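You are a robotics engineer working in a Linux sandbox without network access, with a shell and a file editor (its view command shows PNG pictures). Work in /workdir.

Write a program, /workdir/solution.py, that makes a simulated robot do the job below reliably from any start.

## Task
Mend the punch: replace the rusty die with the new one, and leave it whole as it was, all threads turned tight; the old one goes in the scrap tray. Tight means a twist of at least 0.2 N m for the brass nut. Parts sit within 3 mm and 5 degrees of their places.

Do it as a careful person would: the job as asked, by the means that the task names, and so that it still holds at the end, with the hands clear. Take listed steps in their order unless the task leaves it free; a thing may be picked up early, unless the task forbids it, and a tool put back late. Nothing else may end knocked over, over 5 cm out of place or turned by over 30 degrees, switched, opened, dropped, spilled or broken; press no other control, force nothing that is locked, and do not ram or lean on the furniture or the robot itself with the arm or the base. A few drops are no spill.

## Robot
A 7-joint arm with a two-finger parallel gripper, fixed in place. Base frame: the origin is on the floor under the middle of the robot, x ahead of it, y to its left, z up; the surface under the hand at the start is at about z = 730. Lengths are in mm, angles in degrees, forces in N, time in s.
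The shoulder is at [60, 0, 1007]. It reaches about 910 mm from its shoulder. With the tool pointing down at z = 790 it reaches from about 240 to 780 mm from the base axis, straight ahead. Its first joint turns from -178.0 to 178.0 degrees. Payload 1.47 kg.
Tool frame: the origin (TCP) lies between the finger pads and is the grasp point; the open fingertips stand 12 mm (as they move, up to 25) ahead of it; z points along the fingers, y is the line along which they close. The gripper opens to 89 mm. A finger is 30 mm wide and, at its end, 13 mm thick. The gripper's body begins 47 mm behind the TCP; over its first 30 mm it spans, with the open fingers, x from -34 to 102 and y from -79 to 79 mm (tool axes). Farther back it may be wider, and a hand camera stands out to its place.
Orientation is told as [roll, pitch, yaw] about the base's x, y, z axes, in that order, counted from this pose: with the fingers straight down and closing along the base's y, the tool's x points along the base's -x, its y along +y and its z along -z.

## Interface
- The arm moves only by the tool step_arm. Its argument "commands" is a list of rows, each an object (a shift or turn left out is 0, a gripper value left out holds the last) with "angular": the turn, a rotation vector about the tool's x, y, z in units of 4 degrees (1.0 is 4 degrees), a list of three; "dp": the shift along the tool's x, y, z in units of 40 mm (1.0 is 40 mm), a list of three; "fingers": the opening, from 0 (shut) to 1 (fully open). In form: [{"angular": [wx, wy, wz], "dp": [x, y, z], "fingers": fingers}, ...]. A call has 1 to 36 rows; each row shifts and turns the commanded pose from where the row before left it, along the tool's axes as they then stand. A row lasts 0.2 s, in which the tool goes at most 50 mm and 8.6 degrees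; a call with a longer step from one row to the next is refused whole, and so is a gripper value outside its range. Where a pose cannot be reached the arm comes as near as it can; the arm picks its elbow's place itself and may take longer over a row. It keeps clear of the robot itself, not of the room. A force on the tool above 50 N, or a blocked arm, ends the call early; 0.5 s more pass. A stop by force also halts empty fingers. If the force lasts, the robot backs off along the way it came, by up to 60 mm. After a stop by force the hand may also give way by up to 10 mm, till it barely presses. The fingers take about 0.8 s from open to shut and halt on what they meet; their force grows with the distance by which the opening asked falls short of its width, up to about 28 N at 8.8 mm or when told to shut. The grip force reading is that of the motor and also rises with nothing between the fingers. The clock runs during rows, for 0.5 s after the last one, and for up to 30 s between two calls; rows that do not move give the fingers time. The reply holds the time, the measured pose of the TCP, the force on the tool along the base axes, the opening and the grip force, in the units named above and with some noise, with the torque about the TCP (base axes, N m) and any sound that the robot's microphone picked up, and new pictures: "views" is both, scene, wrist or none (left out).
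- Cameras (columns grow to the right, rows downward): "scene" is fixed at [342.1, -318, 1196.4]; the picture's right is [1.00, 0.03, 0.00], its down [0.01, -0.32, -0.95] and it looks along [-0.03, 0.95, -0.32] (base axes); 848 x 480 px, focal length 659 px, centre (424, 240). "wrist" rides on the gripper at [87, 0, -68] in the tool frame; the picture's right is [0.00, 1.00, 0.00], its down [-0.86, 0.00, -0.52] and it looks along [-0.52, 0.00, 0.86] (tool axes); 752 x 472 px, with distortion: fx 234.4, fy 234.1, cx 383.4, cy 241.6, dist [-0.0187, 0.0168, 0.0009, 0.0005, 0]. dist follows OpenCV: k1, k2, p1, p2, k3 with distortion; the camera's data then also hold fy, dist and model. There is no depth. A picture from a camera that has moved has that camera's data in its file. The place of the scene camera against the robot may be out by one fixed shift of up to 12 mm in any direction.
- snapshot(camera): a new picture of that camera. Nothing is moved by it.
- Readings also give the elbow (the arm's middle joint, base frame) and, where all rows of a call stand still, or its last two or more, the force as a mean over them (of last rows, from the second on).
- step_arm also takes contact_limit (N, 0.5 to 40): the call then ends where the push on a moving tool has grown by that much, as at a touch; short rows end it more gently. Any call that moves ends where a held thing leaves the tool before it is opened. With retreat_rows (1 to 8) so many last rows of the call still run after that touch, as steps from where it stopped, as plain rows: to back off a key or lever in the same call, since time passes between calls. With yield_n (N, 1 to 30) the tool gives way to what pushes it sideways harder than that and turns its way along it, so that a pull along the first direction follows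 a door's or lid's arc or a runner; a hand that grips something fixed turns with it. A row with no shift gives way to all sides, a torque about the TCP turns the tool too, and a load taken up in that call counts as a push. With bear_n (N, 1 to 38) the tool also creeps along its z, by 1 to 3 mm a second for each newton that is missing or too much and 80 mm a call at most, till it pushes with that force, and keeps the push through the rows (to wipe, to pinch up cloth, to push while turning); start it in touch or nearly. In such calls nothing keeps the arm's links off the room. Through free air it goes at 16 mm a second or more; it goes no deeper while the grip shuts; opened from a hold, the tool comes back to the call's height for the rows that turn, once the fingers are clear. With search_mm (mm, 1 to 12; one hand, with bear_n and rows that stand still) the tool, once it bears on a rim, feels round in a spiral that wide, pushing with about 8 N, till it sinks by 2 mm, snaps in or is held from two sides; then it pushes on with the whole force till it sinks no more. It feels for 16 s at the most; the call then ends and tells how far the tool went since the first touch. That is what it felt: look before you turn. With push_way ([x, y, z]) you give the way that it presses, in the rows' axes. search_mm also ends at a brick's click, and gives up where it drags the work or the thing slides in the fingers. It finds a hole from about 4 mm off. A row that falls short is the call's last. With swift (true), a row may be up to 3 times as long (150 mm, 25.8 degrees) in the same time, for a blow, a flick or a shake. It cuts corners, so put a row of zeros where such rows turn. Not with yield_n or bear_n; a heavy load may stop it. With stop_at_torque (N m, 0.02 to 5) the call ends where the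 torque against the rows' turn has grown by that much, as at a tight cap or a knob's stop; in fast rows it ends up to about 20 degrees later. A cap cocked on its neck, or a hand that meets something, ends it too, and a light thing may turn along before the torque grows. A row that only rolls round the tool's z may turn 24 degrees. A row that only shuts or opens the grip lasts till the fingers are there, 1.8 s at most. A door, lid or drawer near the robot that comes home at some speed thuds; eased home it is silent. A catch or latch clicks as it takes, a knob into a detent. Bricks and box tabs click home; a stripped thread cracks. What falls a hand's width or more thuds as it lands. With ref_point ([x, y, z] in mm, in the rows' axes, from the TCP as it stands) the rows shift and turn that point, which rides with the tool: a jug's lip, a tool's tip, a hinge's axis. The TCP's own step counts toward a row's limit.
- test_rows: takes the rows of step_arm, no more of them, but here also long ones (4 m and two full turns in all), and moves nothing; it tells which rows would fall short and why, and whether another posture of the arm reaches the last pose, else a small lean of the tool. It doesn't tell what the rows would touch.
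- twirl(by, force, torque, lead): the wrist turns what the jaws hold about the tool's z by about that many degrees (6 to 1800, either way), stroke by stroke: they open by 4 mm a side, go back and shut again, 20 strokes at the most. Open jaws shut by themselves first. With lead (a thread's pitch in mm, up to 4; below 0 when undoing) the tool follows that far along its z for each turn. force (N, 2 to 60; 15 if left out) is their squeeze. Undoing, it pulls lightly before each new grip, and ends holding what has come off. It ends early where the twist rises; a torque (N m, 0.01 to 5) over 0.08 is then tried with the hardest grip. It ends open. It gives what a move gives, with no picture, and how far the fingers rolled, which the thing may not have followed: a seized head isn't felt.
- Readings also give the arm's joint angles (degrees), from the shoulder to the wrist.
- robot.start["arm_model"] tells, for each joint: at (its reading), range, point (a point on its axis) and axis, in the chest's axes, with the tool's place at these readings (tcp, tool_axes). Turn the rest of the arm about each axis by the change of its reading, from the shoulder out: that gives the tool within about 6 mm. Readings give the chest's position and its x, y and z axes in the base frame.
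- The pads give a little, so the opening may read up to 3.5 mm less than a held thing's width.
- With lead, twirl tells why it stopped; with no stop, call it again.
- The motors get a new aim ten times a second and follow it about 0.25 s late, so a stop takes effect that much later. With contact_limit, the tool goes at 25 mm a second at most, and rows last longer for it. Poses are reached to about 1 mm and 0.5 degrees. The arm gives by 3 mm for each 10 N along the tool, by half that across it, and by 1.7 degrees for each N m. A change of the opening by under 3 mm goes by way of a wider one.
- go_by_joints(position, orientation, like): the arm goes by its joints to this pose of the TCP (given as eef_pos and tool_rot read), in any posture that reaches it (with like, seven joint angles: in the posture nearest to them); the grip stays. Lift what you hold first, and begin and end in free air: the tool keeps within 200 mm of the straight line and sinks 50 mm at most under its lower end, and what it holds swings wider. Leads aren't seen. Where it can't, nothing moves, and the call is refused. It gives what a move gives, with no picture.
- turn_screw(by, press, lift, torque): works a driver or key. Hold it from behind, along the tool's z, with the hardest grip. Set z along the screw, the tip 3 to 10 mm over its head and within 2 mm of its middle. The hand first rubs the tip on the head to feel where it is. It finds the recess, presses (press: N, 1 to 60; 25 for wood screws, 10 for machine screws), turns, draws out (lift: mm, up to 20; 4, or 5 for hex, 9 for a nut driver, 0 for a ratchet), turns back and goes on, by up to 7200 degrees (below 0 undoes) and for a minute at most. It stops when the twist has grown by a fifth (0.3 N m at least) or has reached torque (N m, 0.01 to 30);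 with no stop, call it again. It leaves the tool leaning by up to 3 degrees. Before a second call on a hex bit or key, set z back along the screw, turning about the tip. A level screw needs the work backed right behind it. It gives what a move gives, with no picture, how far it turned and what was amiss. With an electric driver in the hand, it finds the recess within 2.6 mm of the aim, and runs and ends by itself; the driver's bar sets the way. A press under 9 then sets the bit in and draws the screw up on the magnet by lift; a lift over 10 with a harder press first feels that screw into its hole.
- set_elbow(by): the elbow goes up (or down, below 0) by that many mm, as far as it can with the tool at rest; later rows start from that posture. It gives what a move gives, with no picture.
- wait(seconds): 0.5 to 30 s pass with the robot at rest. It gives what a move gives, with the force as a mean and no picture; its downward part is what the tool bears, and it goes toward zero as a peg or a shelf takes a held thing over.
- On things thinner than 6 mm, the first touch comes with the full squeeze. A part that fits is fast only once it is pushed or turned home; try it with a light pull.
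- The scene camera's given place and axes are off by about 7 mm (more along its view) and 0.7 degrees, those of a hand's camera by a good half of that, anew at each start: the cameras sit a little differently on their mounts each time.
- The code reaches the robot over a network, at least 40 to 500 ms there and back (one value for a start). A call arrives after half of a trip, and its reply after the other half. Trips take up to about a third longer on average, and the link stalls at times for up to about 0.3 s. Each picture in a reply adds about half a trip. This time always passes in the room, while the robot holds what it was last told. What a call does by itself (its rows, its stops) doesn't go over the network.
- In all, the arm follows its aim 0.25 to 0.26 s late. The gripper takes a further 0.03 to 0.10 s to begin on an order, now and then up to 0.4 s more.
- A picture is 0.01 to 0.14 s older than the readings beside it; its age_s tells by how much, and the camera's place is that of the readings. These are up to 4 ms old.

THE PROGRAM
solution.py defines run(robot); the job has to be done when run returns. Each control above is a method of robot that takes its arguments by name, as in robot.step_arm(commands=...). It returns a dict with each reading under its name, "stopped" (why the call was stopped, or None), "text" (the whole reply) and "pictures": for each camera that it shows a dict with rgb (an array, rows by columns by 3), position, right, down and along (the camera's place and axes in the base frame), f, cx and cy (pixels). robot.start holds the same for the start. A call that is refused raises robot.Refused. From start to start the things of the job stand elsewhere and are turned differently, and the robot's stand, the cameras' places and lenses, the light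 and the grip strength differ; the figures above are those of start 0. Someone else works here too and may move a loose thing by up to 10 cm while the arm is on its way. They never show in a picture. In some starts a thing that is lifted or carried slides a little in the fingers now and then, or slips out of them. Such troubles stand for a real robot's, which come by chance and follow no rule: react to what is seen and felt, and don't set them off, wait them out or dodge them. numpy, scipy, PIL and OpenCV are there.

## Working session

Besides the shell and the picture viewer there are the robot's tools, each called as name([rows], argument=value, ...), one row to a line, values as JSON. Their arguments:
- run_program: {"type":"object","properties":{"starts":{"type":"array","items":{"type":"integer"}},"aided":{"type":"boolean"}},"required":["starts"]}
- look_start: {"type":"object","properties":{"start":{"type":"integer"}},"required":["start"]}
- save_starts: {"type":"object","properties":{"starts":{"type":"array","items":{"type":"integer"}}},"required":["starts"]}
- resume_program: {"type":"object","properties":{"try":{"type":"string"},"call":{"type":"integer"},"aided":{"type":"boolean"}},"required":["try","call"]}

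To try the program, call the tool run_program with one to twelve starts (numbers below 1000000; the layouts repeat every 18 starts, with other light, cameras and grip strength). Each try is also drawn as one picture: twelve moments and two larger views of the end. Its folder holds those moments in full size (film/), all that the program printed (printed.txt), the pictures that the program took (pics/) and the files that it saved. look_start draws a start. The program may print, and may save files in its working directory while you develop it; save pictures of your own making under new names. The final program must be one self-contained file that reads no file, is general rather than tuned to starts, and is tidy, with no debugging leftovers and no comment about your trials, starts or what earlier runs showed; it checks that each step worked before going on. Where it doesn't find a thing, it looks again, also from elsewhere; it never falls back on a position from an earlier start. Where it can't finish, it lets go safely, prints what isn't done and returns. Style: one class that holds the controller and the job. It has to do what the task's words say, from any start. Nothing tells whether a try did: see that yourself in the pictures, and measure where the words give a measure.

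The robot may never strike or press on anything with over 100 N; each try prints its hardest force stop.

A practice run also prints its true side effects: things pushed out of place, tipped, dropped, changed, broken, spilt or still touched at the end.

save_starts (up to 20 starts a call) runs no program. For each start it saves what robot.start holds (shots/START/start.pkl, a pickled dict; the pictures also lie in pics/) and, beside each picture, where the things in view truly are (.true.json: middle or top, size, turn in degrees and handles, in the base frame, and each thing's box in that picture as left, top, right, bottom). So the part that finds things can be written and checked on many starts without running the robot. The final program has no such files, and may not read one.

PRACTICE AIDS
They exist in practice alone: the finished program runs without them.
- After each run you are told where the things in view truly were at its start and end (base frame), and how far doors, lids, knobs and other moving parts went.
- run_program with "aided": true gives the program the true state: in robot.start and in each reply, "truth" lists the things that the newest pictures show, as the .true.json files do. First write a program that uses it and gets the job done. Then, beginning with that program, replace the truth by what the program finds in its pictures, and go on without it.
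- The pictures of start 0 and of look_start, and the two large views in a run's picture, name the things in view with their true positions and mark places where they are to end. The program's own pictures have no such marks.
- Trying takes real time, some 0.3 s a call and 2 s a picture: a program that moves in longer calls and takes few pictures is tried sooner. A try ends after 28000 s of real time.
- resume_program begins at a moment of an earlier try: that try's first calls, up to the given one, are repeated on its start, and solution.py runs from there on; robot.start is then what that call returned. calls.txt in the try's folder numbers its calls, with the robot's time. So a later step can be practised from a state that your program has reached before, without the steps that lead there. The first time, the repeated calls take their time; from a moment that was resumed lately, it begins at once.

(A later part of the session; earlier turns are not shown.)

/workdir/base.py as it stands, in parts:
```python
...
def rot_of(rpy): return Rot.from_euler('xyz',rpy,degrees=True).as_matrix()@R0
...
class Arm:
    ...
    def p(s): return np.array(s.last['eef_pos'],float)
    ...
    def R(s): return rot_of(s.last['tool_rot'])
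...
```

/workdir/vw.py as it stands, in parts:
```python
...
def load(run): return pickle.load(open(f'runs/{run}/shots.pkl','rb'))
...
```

```bash
cd /workdir && ls && cat base.py && cat jobcls.py && cat main.py
```

```text
base.py
job1.py
jobcls.py
m1.py
m2.py
main.py
meas.py
old_brace_test.py
par0.pkl
pics
pl.py
runs
shots
solution.py
start0
v
vw.py
import numpy as np, cv2, pickle
from scipy.spatial.transform import Rotation as Rot
R0=np.diag([-1.,1,-1]); Z=np.array([0,0,1.])
def rot_of(rpy): return Rot.from_euler('xyz',rpy,degrees=True).as_matrix()@R0
def wrap(a): return (a+180)%360-180
class Arm:
    def __init__(s,robot):
        s.r=robot; s.last=robot.start; s.shots=[]
    @property
    def p(s): return np.array(s.last['eef_pos'],float)
    @property
    def R(s): return rot_of(s.last['tool_rot'])
    @property
    def yaw(s): return s.last['tool_rot'][2]
    def call(s,rows,tag='',**kw):
        for i in range(0,len(rows),36):
            s.last=s.r.step_arm(commands=rows[i:i+36],**kw)
            if s.last['stopped']: break
        s.show(tag); return s.last['stopped']
    def go(s,p,yaw=None,step=40,turn=8,fingers=None,pitch=0,hold=0,**kw):
        p=np.array(p,float); yaw=s.yaw if yaw is None else yaw
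        d=wrap(yaw-s.yaw); q7=s.last['joint angles'][6]
        da=wrap(np.degrees(np.arctan2(p[1],p[0]-60)-np.arctan2(s.p[1],s.p[0]-60)))
        if abs(d)>10: d=min((d-360,d,d+360),key=lambda x:abs(q7-x+da))
        tilt=np.array(s.last['tool_rot'][:2]); dt=np.array([0,pitch])-tilt
        n=int(max(1,np.ceil(np.linalg.norm(p-s.p)/step),np.ceil(np.hypot(d,np.linalg.norm(dt))/turn)))
        Rs=[rot_of([*(tilt+dt*i/n),s.yaw+d*i/n]) for i in range(n+1)]
        rows=[{'dp':(Rs[i].T@(p-s.p)/n/40).tolist(),'angular':(Rot.from_matrix(Rs[i].T@Rs[i+1]).as_rotvec(degrees=True)/4).tolist()} for i in range(n)]
        if fingers is not None: rows[0]['fingers']=fingers
        return s.call(rows+[{}]*hold,'go %s'%np.round(p,1),**kw)
    def settle(s,p,yaw,tol=0.3):
        for i in range(4):
            if np.linalg.norm(s.p-p)<tol and abs(wrap(yaw-s.yaw))<0.25: break
            s.go(p,yaw)
    def roll(s,deg,rate=22,rise=0,**kw):
        n=int(np.ceil(abs(deg)/rate))
        return s.call([{'angular':[0,0,-deg/n/4],'dp':[0,0,-rise/n/40]}]*n,'roll %.0f'%deg,**kw)
    def show(s,tag=''):
        l=s.last
        print(tag,'|',l['clock'],l['eef_pos'],l['tool_rot'],'F',l.get('mean force',l['force']),'T',l['torque'],'w',l['gripper_width'],l['finger_force'],'q',l['joint angles'][0],l['joint angles'][6],('STOP '+l['stopped'][:70]) if l['stopped'] else '')
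        extra=[x for x in l['text'].split('\n') if x.split(':')[0] not in ('clock','eef_pos','tool_rot','force','torque','gripper_width','finger_force','joint angles','elbow','chest position','chest axes','mean force',"joints allow a turn about the tool's z of") and not x.startswith('stopped')]
        if extra: print('      ',extra)
    def grip(s,w,n=1):
        return s.call([{'fingers':w/89}]+[{}]*(n-1),'grip %.0f'%w)
    def snap(s,tag='',cam='wrist'):
        r=s.r.snapshot(camera=cam); pic=r['pictures'][cam]
        s.shots.append({'tag':tag,'cam':cam,'pic':pic,'truth':r.get('truth'),'eef_pos':s.last['eef_pos'],'tool_rot':s.last['tool_rot'],'w':s.last['gripper_width']})
        print('snap',len(s.shots)-1,tag,[(t['name'][:8],t['centre'],t['yaw'],t['tilt']) for t in r.get('truth') or [] if 'centre' in t and t['name'] not in ('leaflet','scrap tray')])
        return pic
    def dump(s): pickle.dump(s.shots,open('shots.pkl','wb'))
def unit(deg): return np.array([np.cos(np.radians(deg)),np.sin(np.radians(deg)),0])
class Job(Arm):
    def setup(s,c,Y):
        s.Y=Y; s.c=np.array([c[0],c[1],0.]); s.u=unit(Y); s.v=unit(Y+90)
    def P(s,x,y,z): return s.c+s.u*x+s.v*y+Z*z
    def truth(s,name,near=None):
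        t=[t for t in s.r.snapshot(camera='wrist')['truth'] if t['name']==name and 'centre' in t]
        if near is not None: t.sort(key=lambda t:np.linalg.norm(np.array(t['centre'])[:2]-near[:2]))
        print('truth',t[0]); return t[0]
    def brace(s,X,press):
        N=s.P(X,0,0); sx=np.sign(X)
        def axes():
            A=s.R[:,0]*sx; A[2]=0; A/=np.linalg.norm(A); return np.array([A,np.cross(Z,A),Z])
        s.go(s.P(X,0,826),s.Y-95,fingers=35/89,turn=8); s.go(s.P(X,0,825))
        A=axes(); s.call([{'angular':(s.R.T@(A[1]*4-A[0]*3)/4).tolist()},{'fingers':0},{}],ref_point=[0,0,18])
        for i in range(20):
            A=axes(); F=A@s.last['force']; q=A@(s.p+s.R@[0,0,18.]-N)
            e=np.array([(3-q[0])*0.9 if i<4 or i>6 else (F[0]-0.7*press)*0.3,F[1]*0.15,np.clip((F[2]-press)*0.35,-5,5)])
            s.call([{'angular':(s.R.T@Z*(0 if i<6 else 5)/4).tolist(),'dp':(s.R.T@A.T@e/40).tolist()}],ref_point=[0,0,18])
        s.call([{'dp':(s.R.T@(np.array(s.last['force'])/2.5)/40).tolist()},{'fingers':35/89}])
    def runs_free(s,X):
        s.go(s.P(X,0,823),fingers=35/89); s.go(s.P(X,0,823)); s.grip(0,2)
        st=s.roll(42,rate=6,stop_at_torque=0.14); s.grip(35)
        return not st
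    def rewind(s,q):
        d=s.last['joint angles'][6]-q
        n=int(np.ceil(abs(d)/23)); return [{'angular':[0,0,-d/n/4]}]*n
    def unscrew(s,X):
        s.go(s.P(X,0,860),s.Y,fingers=35/89); s.go(s.P(X,0,835)); s.go(s.P(X,0,823),step=5,contact_limit=6)
        for press in (0,20,24,28):
            if press: s.brace(X,press)
            else: s.grip(0,2); s.roll(75,rate=5); s.grip(35)
            if s.runs_free(X): break
        z=823.5
        for k in range(12):
            s.call(s.rewind(150),'rewind'); s.go(s.P(X,0,z))
            s.call([{'fingers':0},{}]+[{'angular':[0,0,-300/13/4],'dp':[0,0,-1.25/13/40]}]*13,'stroke'); z+=1.25
            if k>=5:
                p=s.p
                if not s.go(p+Z*12,step=3,contact_limit=5): return
                s.go(p)
            s.grip(35)
def run(robot):
    a=Job(robot); a.show=lambda t='':None; T={t['name']:t for t in robot.start['truth']}
    a.setup(T['punch head']['centre'],T['punch head']['yaw']); P=a.P; Y=a.Y
    for cam,pic in robot.start['pictures'].items(): a.shots.append({'tag':'start','cam':cam,'pic':pic,'truth':robot.start['truth'],'eef_pos':a.last['eef_pos'],'tool_rot':a.last['tool_rot'],'w':89})
    def look(p,yaw,tag,off=40):
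        a.go(p+unit(yaw)*off,yaw,hold=1); a.snap(tag)
    look(P(10,-10,970),0,'first')
    look(P(0,0,960),Y,'high'); look(P(0,0,875),Y,'low'); look(P(0,0,875),Y-90,'low'); look(P(0,0,875),Y-180,'low'); look(P(0,0,960),Y-180,'high')
    T={t['name']:t for s in a.shots for t in s['truth'] if 'centre' in t}
    d=np.array([*T['die']['centre'][:2],0]); yaw=T['die']['yaw']
    if unit(yaw)@a.v<0: yaw+=180
    a.go(P(0,0,900),yaw); look(d+Z*860,yaw,'die',0); look(d+Z*810,yaw,'die',0); a.go(d+Z*900)
    a.dump()
```

```bash
cd /workdir && cat meas.py && cat m2.py && cat vw.py && cat pl.py && ls runs runs/021_start1 && nproc && python -V && python -c "import cv2,scipy,numpy;print(cv2.__version__,scipy.__version__,numpy.__version__)"
```

```text
import numpy as np, cv2, pickle
from scipy.spatial.transform import Rotation as Rot
from scipy.optimize import least_squares
from scipy.ndimage import map_coordinates
from vw import load
def project(pic,P,m=np.zeros(6)):
    A=np.array([pic['right'],pic['down'],pic['along']],float)
    C=((P-np.array(pic['position']))@A.T-m[:3])@Rot.from_rotvec(np.radians(m[3:])).as_matrix()
    x,y=C[...,0]/C[...,2],C[...,1]/C[...,2]
    k1,k2,p1,p2,k3=pic.get('dist',[0]*5); r=x*x+y*y; f=1+r*(k1+r*(k2+r*k3))
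    return np.stack([pic['cx']+pic['f']*(x*f+2*p1*x*y+p2*(r+2*x*x)),pic['cy']+pic.get('fy',pic['f'])*(y*f+p1*(r+2*y*y)+2*p2*x*y)],-1)
def frame(x,y,yaw,z=730): return Rot.from_euler('z',yaw,degrees=True).as_matrix(),np.array([x,y,z],float)
def ortho(pic,F,z,ex,ey,res,m):
    u,v=np.meshgrid(np.arange(-ex,ex+1e-6,res),np.arange(ey,-ey-1e-6,-res))
    q=project(pic,np.stack([u,v,np.full_like(u,z)],-1)@F[0].T+F[1],m).astype(np.float32)
    return cv2.remap(pic['rgb'],q[...,0],q[...,1],cv2.INTER_CUBIC)
def grid(im,ex,ey,res,step=10):
    im=im[:,:,::-1].copy()
    for u in range(-int(ex)//step*step,int(ex)+1,step):
        c=int(round((u+ex)/res)); cv2.line(im,(c,0),(c,8),(0,0,255)); cv2.putText(im,str(u),(c-10,20),0,0.35,(0,0,255))
        for v in range(-int(ey)//step*step,int(ey)+1,step): cv2.circle(im,(c,int(round((ey-v)/res))),1,(255,0,255),-1)
    for v in range(-int(ey)//step*step,int(ey)+1,step): cv2.putText(im,str(v),(0,int((ey-v)/res)+4),0,0.35,(0,0,255))
    return im
def peak(pic,P,D,m,rng):
    q=project(pic,P,m); t=project(pic,P+0.1*D,m)-q; t/=np.linalg.norm(t,axis=1,keepdims=True); n=np.c_[t[:,1],-t[:,0]]
    s=np.arange(-rng-1,rng+1.01,0.5); im=pic['rgb'].astype(np.float32)
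    pr=sum(cv2.remap(im,*[(q[:,None,k]+n[:,None,k]*s+t[:,None,k]*o).astype(np.float32) for k in (0,1)],cv2.INTER_LINEAR) for o in (-1,0,1))/3
    g=np.linalg.norm(pr[:,2:]-pr[:,:-2],axis=2); s=s[1:-1]
    pk=(g[:,1:-1]>=g[:,:-2])&(g[:,1:-1]>=g[:,2:]); sc=g[:,1:-1]*pk*np.exp(-0.5*(s[1:-1]/rng)**2*2)
    i=sc.argmax(1)+1; r=np.arange(len(q)); a,b,c=g[r,i-1],g[r,i],g[r,i+1]
    off=s[i]+0.25*(a-c)/np.minimum(a-2*b+c,-1e-6)
    ok=(sc.max(1)>8)&(q[:,0]>3)&(q[:,0]<748)&(q[:,1]>3)&(q[:,1]<400)
    return q+n*off[:,None],n,ok
def circle(x,y,z,r,n=32):
    a=np.arange(n)*2*np.pi/n; return np.c_[x+r*np.cos(a),y+r*np.sin(a),np.full(n,z)],np.c_[-np.sin(a),np.cos(a),0*a]
def line(a,b,n=20):
    a,b=np.array(a,float),np.array(b,float); t=(np.arange(n)+.5)/n
    return a+(b-a)*t[:,None],np.tile((b-a)/np.linalg.norm(b-a),(n,1))
def cat(L): return np.vstack([l[0] for l in L]),np.vstack([l[1] for l in L])
def fit(jobs,par,free,rngs=(8,6,4,3,2,2)):
    """jobs: list of (pic, fn(par)->(P,D))"""
    par=dict(par); M=lambda p:np.array([p['m%d'%i] for i in range(6)])
    for rng in rngs:
        obs=[peak(pic,*fn(par),M(par),rng) for pic,fn in jobs]
        def res(x):
            p={**par,**dict(zip(free,x))}
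            return np.concatenate([((project(pic,fn(p)[0],M(p))-q)*n).sum(1)[ok] for (pic,fn),(q,n,ok) in zip(jobs,obs)])
        r=least_squares(res,[par[k] for k in free],loss='cauchy',f_scale=rng/5); par.update(zip(free,r.x))
    print('n',len(r.fun),'med',np.median(abs(r.fun)).round(3),{k:round(float(par[k]),2) for k in free}); return par
def draw(jobs,par,box=(150,0,600,330),sc=2,cols=2):
    ims=[]
    for pic,fn in jobs:
        im=cv2.resize(pic['rgb'][box[1]:box[3],box[0]:box[2],::-1].copy(),None,fx=sc,fy=sc,interpolation=cv2.INTER_CUBIC)
        for q in project(pic,fn(par)[0],np.array([par['m%d'%i] for i in range(6)])): cv2.circle(im,tuple(np.round(((q-box[:2]+.5)*sc-.5)*16).astype(int).tolist()),12,(255,0,255),-1,cv2.LINE_AA,4)
        ims.append(im)
    while len(ims)%cols: ims.append(0*ims[0])
    cv2.imwrite('v/o.png',np.vstack([np.hstack(ims[i:i+cols]) for i in range(0,len(ims),cols)]))
from m1 import *
par=pickle.load(open('par0.pkl','rb'))
def poly(pts,z,n=6): return [line((*pts[i-1],z),(*pts[i],z),n) for i in range(len(pts))]
def head(p): return W(p,rect(p['hl'],p['hw'],p['hz'])+poly([(p['t0'],0),(p['t1'],p['t2']),(p['t1'],-p['t2'])],p['hz']))
par.update(hl=64,hw=22,hz=65.5,t0=-35.5,t1=-22,t2=8,kz=86,kr=13,hr=5.5)
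fit([(S[i]['pic'],head) for i in range(7)],par,['hl','hw','hz','t0','t1','t2','x','y','yaw'],(3,2,2))
fit([(S[i]['pic'],lambda p:W(p,[circle(0,0,p['kz'],p['kr'],40)])) for i in (2,5)],par,['kz','kr'],(4,3,2))
def tag(p,z): 
    h=[(p['a0'],p['b0']),(p['a1'],p['b1']),(p['a2'],p['b2'])]
    return poly([(a,-b) for a,b in h]+[(p['a3'],0)]+h[::-1],z,8)
par.update(a0=-19,b0=12.3,a1=12.3,b1=16.2,a2=17,b2=9.5,a3=19.3,pz=54,pl=64,pw=25)
fit([(N[i]['pic'],lambda p:W(p,tag(p,p['pz'])+rect(p['pl'],p['pw'],p['pz']))) for i in (7,8,9,13,14)],par,'a0 b0 a1 b1 a2 b2 a3 pz pl pw x y yaw'.split(),(3,2,2))
p2=dict(par,x=155,y=522.3,hz=22.5)
fit([(N[i]['pic'],lambda p:W(p,rect(p['hl'],p['hw'],p['hz'])+[circle(s*50,0,p['hz'],p['hr']) for s in (1,-1)])) for i in (4,5,6,8)],p2,'hl hw hz hr x y yaw'.split(),(3,2,2))
p2=dict(par,x=464,y=469,yaw=-152,a0=-18,b0=11.7,a1=11.7,b1=15.3,a2=16.3,b2=9,a3=18.3,pz=18,pl=30,pw=25)
fit([(q['pic'],lambda p:W(p,tag(p,p['pz'])+rect(p['pl'],p['pw'],p['pz']))) for q in (S[0],S[1],S[3],S[4],S[6],N[19],N[23])],p2,'a0 b0 a1 b1 a2 b2 a3 pz pl pw x y yaw'.split(),(3,2,2))
m=np.array([par[k] for k in cam])
a=[grid(ortho(q['pic'],frame(205,686,-45),z,90,70,0.3,m),90,70,0.3) for q,z in ((N[18],30),(N[5],30))]
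cv2.imwrite('v/o.png',np.hstack(a))
import sys,pickle,cv2,numpy as np
def load(run): return pickle.load(open(f'runs/{run}/shots.pkl','rb'))
if __name__=='__main__':
    S=load(sys.argv[1]); idx=[int(x) for x in sys.argv[2].split(',')]; sc=float(sys.argv[3]) if len(sys.argv)>3 else 1
    box=[int(x) for x in sys.argv[4].split(',')] if len(sys.argv)>4 else None
    cols=int(sys.argv[5]) if len(sys.argv)>5 else 2
    ims=[]
    for i in idx:
        im=S[i]['pic']['rgb'][:,:,::-1]
        if box: im=im[box[1]:box[3],box[0]:box[2]]
        im=cv2.resize(np.ascontiguousarray(im),None,fx=sc,fy=sc,interpolation=cv2.INTER_CUBIC)
        cv2.putText(im,f"{i} {S[i]['tag']}",(5,20),0,0.6,(0,0,255),2); ims.append(im)
    H=max(i.shape[0] for i in ims);W=max(i.shape[1] for i in ims)
    ims=[cv2.copyMakeBorder(i,0,H-i.shape[0],0,W-i.shape[1],0) for i in ims]
    cols=min(cols,len(ims))
    while len(ims)%cols: ims.append(np.zeros_like(ims[0]))
    cv2.imwrite('v/o.png',np.vstack([np.hstack(ims[r:r+cols]) for r in range(0,len(ims),cols)]))
import sys,re,os
run=sys.argv[1] if sys.argv[1]!='-' else sorted(os.listdir('runs'))[-1]
L=open(f'runs/{run}/printed.txt').read().split('\n')
pat=sys.argv[4] if len(sys.argv)>4 else '.'
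for i,l in list(enumerate(L))[int(sys.argv[2]):int(sys.argv[3])]:
    if not re.search(pat,l) or 'stops so far' in l: continue
    if l.startswith('snap'):
        l=l.split('[(')[0]+' '.join(m for m in re.findall(r"\('[^)]*\)",l) if re.search(os.environ.get('TH','brass'),m))
    l=re.sub(r"\.0(?=[,\]])",'',l).replace(', ',',').replace('stopped in ','').replace(': the force on the tool changed by as much as was asked','')
    print(i,l[:190])
runs:
002_start0
003_start0
004_start0
005_start0
006_start0
007_start0
008_start1
008_start10
008_start16
008_start2
008_start3
008_start4
008_start5
008_start9
009_start3
010_start10
010_start3
011_start1
011_start4
012_start1
012_start16
013_start3
013_start9
014_start9
015_start3
015_start9
016_start3
016_start9
017_start3
017_start9
018_start3
018_start9
019_start0
019_start3
020_start0
021_start1
021_start12
021_start13
021_start15
021_start16
021_start17
021_start2
021_start4
021_start6
021_start7
021_start8
021_start9

runs/021_start1:
calls.txt
film
film.png
pics
printed.txt
shots.pkl
solution.py
2
Python 3.13.15
4.12.0 1.16.1 2.3.5
```

```bash
cd /workdir && python vw.py 021_start16 0,1,2,3,4,5,6,7,8,9 0.75 0,0,848,480 3 && cp v/o.png v/a.png && python vw.py 021_start7 0,1,2,3,4,5,6,7,8,9 0.75 0,0,848,480 3
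```

```text
(no output)
```

View /workdir/v/a.png

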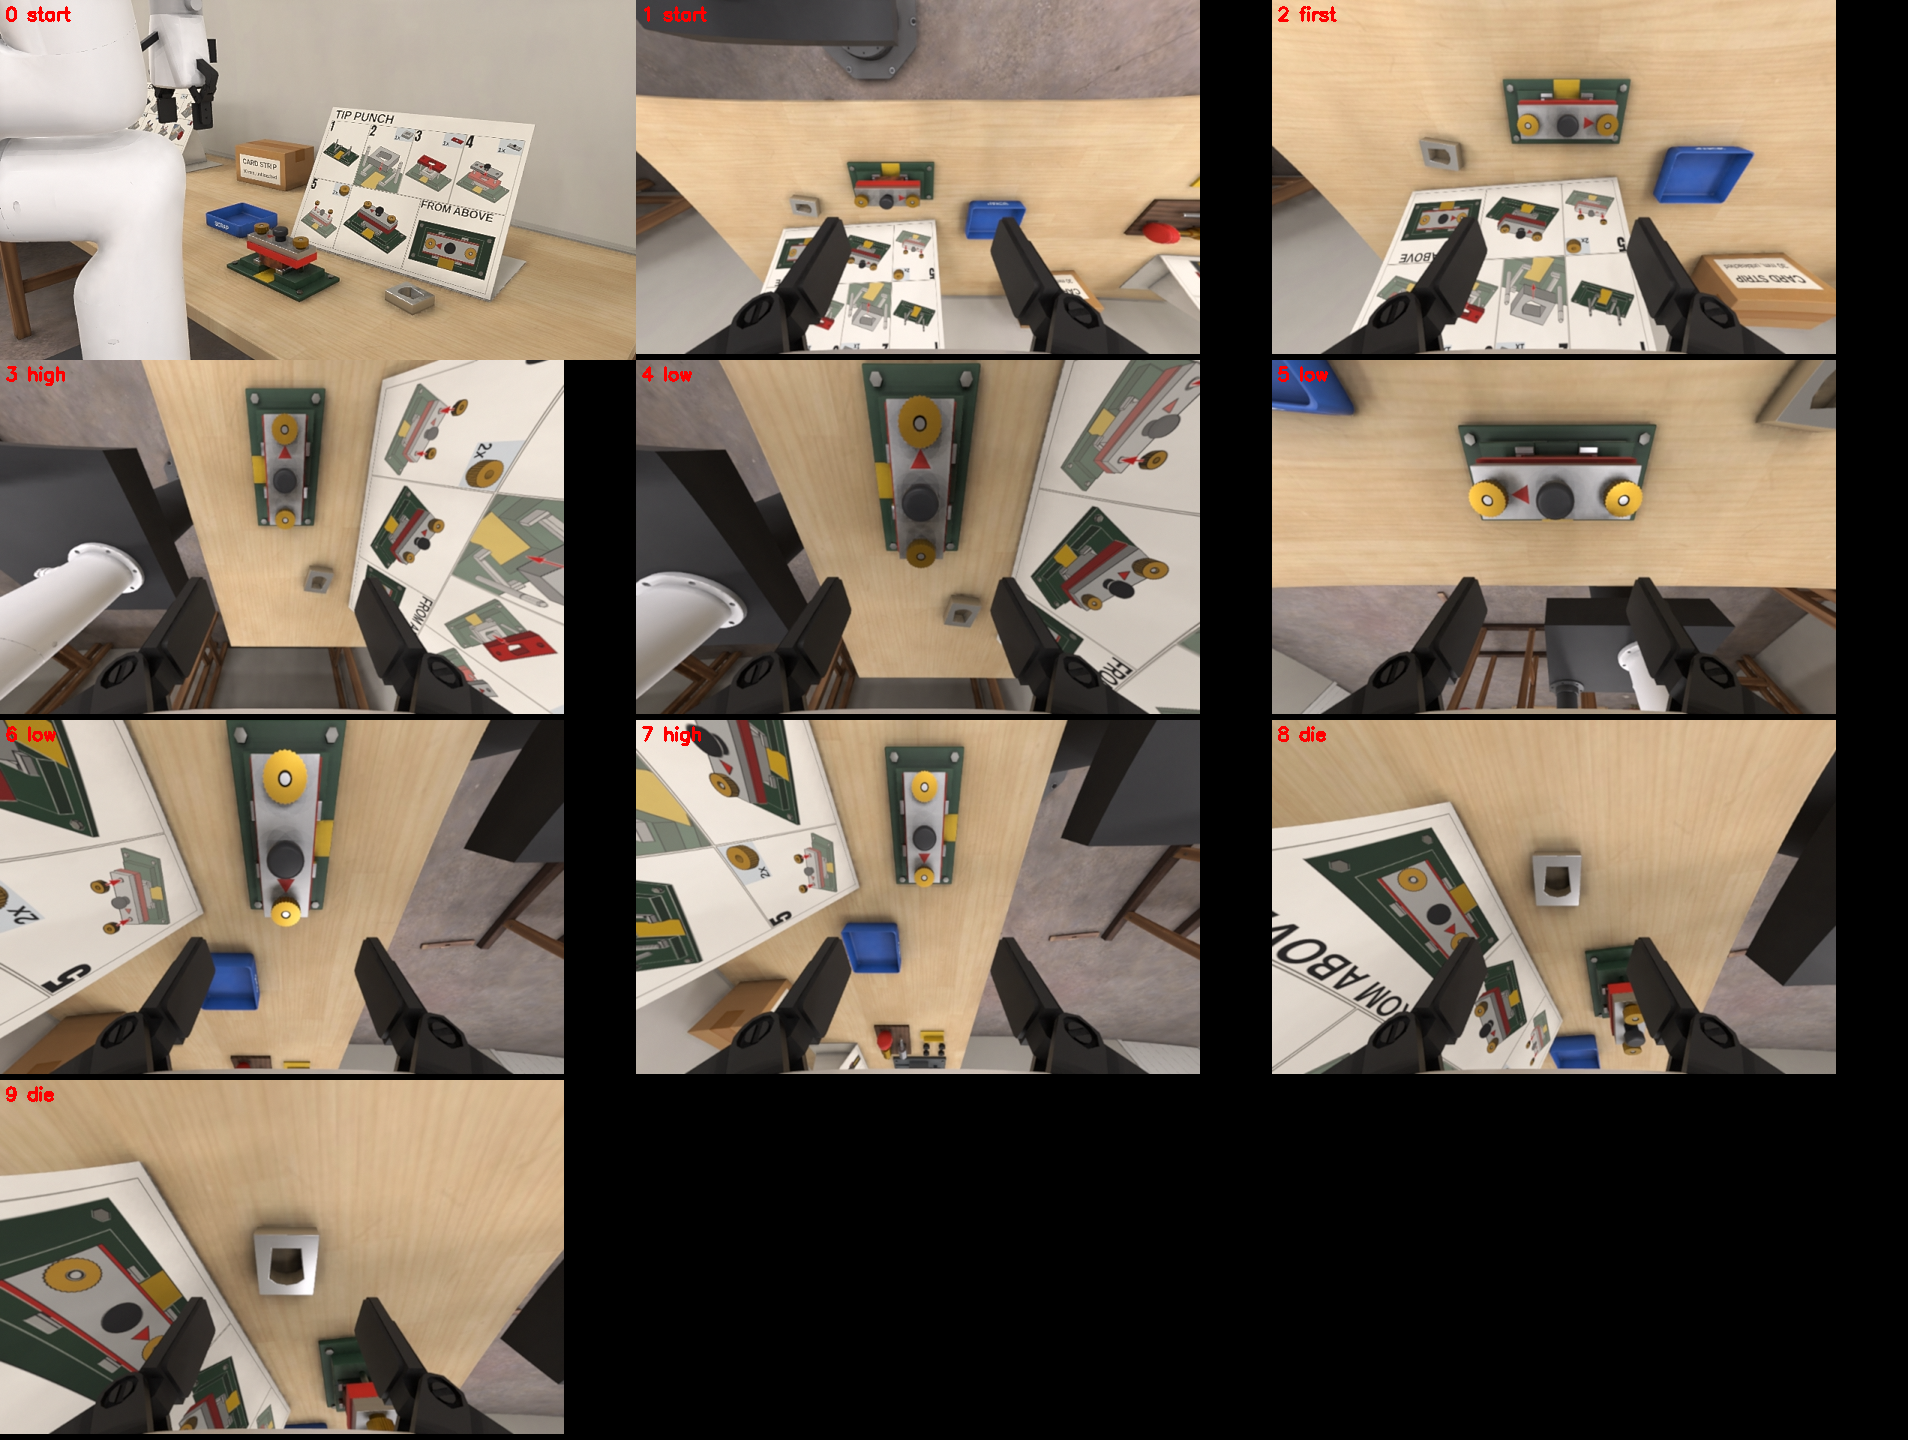

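View /workdir/v/o.png

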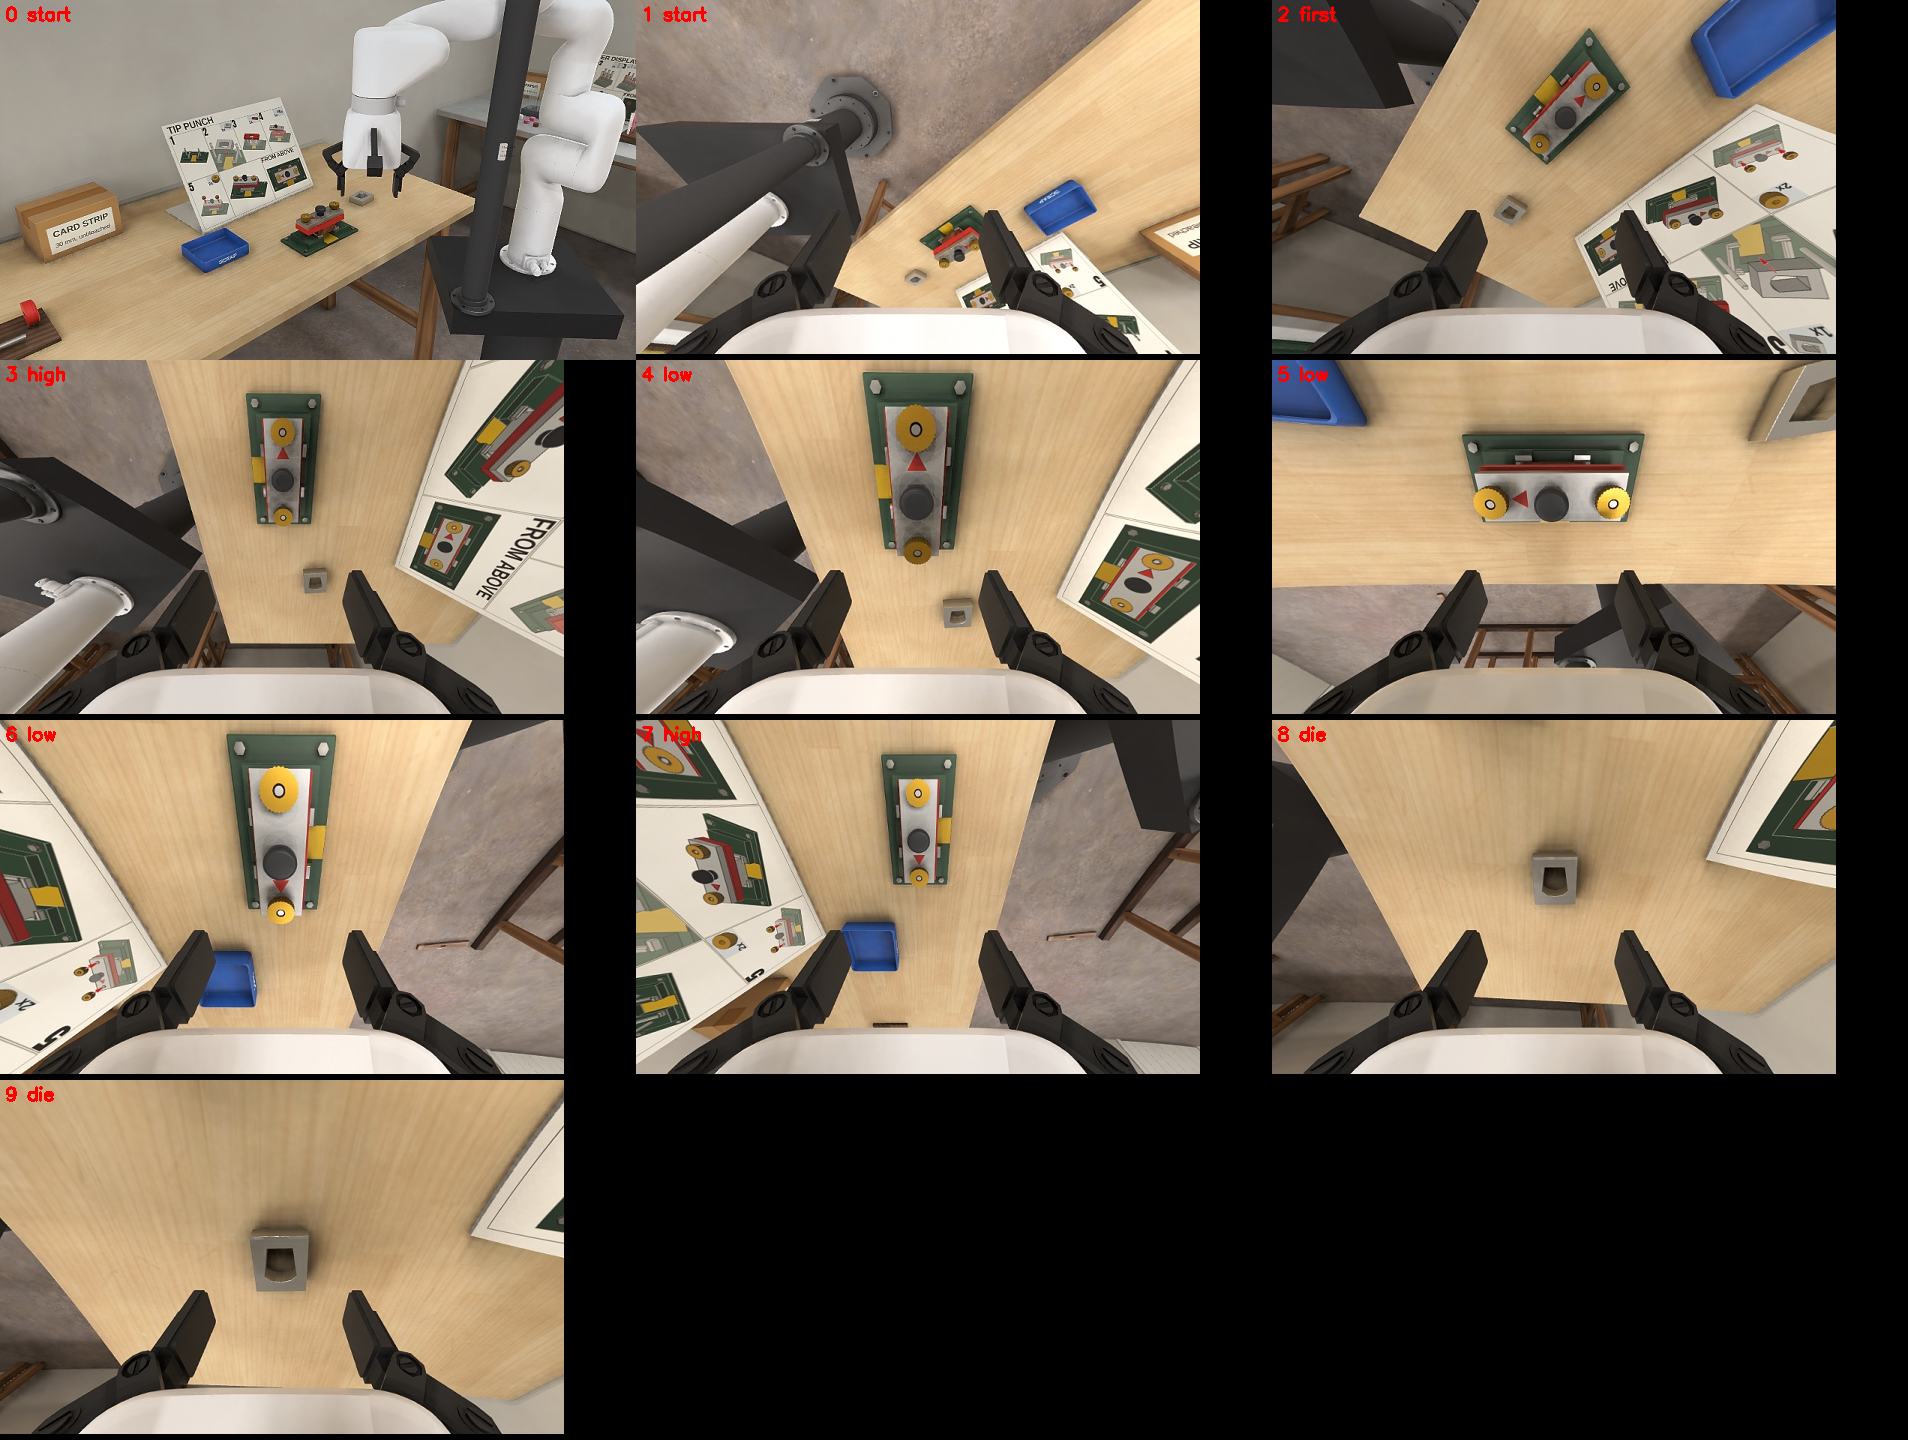

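```bash
cd /workdir && cat > /tmp/c.py <<'E'
import pickle,numpy as np,sys
sys.path.insert(0,'/workdir')
from base import *
for i in range(18):
    s=pickle.load(open(f'shots/{i}/start.pkl','rb')); p=s['pictures']['wrist']; R=rot_of(s['tool_rot'])
    print(i,np.round(R.T@(np.array(p['position'])-s['eef_pos']),1),np.round(R.T@p['along'],3),np.round(R.T@p['right'],3),p['f'],p['fy'],p['cx'],p['cy'],p['dist'],p['rgb'].shape,s['eef_pos'],s['tool_rot'])
E
python /tmp/c.py; python vw.py 020_start0 0,1,2,3,4,5,6,7,8,9,10,11,17,18,19,20,21,22,23,24 0.62 0,0,752,472 4
```

```text
0 [ 86.7  -0.5 -66.9] [-0.516 -0.     0.856] [0.    1.    0.001] 234.4 234.1 383.4 241.6 [-0.0187  0.0168  0.0009  0.0005  0.    ] (472, 752, 3) [125.7, 350.1, 1043.2] [0.0, 0.0, 0.0]
1 [ 86.3   0.  -66.8] [-0.516  0.001  0.856] [ 0.001  1.    -0.   ] 234.4 234.1 383.4 241.6 [-0.0187  0.0168  0.0009  0.0005  0.    ] (472, 752, 3) [-31.0, 529.1, 1013.1] [0.0, 0.0, 0.0]
2 [ 86.3   0.  -67. ] [-0.517  0.001  0.856] [0.002 1.    0.   ] 234.4 234.1 383.4 241.6 [-0.0187  0.0168  0.0009  0.0005  0.    ] (472, 752, 3) [-130.4, 347.4, 1092.4] [0.0, 0.0, 0.0]
3 [ 86.9   0.2 -66.9] [-0.516 -0.001  0.856] [0.001 1.    0.001] 234.4 234.1 383.4 241.6 [-0.0187  0.0168  0.0009  0.0005  0.    ] (472, 752, 3) [464.9, 243.8, 1036.7] [0.0, 0.0, 0.0]
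4 [ 86.6  -0.2 -66.6] [-0.516  0.001  0.856] [ 0.     1.    -0.001] 234.4 234.1 383.4 241.6 [-0.0187  0.0168  0.0009  0.0005  0.    ] (472, 752, 3) [132.7, 428.8, 1067.5] [0.0, 0.0, 0.0]
5 [ 86.6   0.2 -66.9] [-0.516  0.     0.856] [0.002 1.    0.001] 234.4 234.1 383.4 241.6 [-0.0187  0.0168  0.0009  0.0005  0.    ] (472, 752, 3) [360.7, 290.4, 1107.1] [0.1, -0.1, 0.0]
6 [ 86.7   0.  -66.8] [-0.516 -0.001  0.856] [0.001 1.    0.001] 234.4 234.1 383.4 241.6 [-0.0187  0.0168  0.0009  0.0005  0.    ] (472, 752, 3) [-155.9, 373.0, 1083.4] [0.0, 0.0, 0.0]
7 [ 86.5  -0.5 -66.3] [-0.517 -0.001  0.856] [-0.     1.     0.001] 234.4 234.1 383.4 241.6 [-0.0187  0.0168  0.0009  0.0005  0.    ] (472, 752, 3) [-140.9, 405.0, 1018.0] [0.0, 0.0, 0.0]
8 [ 86.6  -0.2 -66.6] [-0.518  0.001  0.855] [-0.     1.    -0.001] 234.4 234.1 383.4 241.6 [-0.0187  0.0168  0.0009  0.0005  0.    ] (472, 752, 3) [-1.8, 465.8, 1048.5] [0.0, 0.0, 0.0]
9 [ 86.6   0.  -66.8] [-0.518 -0.001  0.856] [0.    1.    0.002] 234.4 234.1 383.4 241.6 [-0.0187  0.0168  0.0009  0.0005  0.    ] (472, 752, 3) [428.7, 148.4, 1004.7] [0.0, 0.0, -0.1]
10 [ 86.6   0.4 -67.2] [-0.518 -0.     0.856] [-0.001  1.     0.   ] 234.4 234.1 383.4 241.6 [-0.0187  0.0168  0.0009  0.0005  0.    ] (472, 752, 3) [466.3, 32.1, 1058.7] [0.0, 0.0, 0.0]
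11 [ 86.3  -0.1 -66.6] [-0.516 -0.001  0.857] [-0.001  1.     0.001] 234.4 234.1 383.4 241.6 [-0.0187  0.0168  0.0009  0.0005  0.    ] (472, 752, 3) [281.2, 336.9, 1027.8] [0.0, 0.0, 0.0]
12 [ 86.8   0.  -67. ] [-0.515 -0.     0.857] [0. 1. 0.] 234.4 234.1 383.4 241.6 [-0.0187  0.0168  0.0009  0.0005  0.    ] (472, 752, 3) [255.1, 358.1, 1077.7] [0.0, 0.0, 0.0]
13 [ 86.5  -0.2 -66.8] [-0.518  0.001  0.855] [ 0.  1. -0.] 234.4 234.1 383.4 241.6 [-0.0187  0.0168  0.0009  0.0005  0.    ] (472, 752, 3) [-44.9, 453.3, 1073.8] [0.0, 0.0, 0.0]
14 [ 87.2  -0.2 -66.5] [-0.516  0.001  0.857] [-0.001  1.    -0.001] 234.4 234.1 383.4 241.6 [-0.0187  0.0168  0.0009  0.0005  0.    ] (472, 752, 3) [-79.1, 503.8, 1039.3] [0.0, 0.0, 0.0]
15 [ 86.1  -0.1 -66.3] [-0.517 -0.     0.856] [0.    1.    0.001] 234.4 234.1 383.4 241.6 [-0.0187  0.0168  0.0009  0.0005  0.    ] (472, 752, 3) [373.9, 381.2, 1074.7] [0.0, 0.0, 0.0]
16 [ 87.   -0.1 -66.6] [-0.516 -0.     0.856] [0.    1.    0.001] 234.4 234.1 383.4 241.6 [-0.0187  0.0168  0.0009  0.0005  0.    ] (472, 752, 3) [291.2, 260.2, 1016.9] [0.0, 0.0, 0.0]
17 [ 86.2   0.1 -67.2] [-0.518  0.001  0.856] [ 0.     1.    -0.001] 234.4 234.1 383.4 241.6 [-0.0187  0.0168  0.0009  0.0005  0.    ] (472, 752, 3) [194.8, 365.1, 1051.2] [0.0, 0.0, 0.0]
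```

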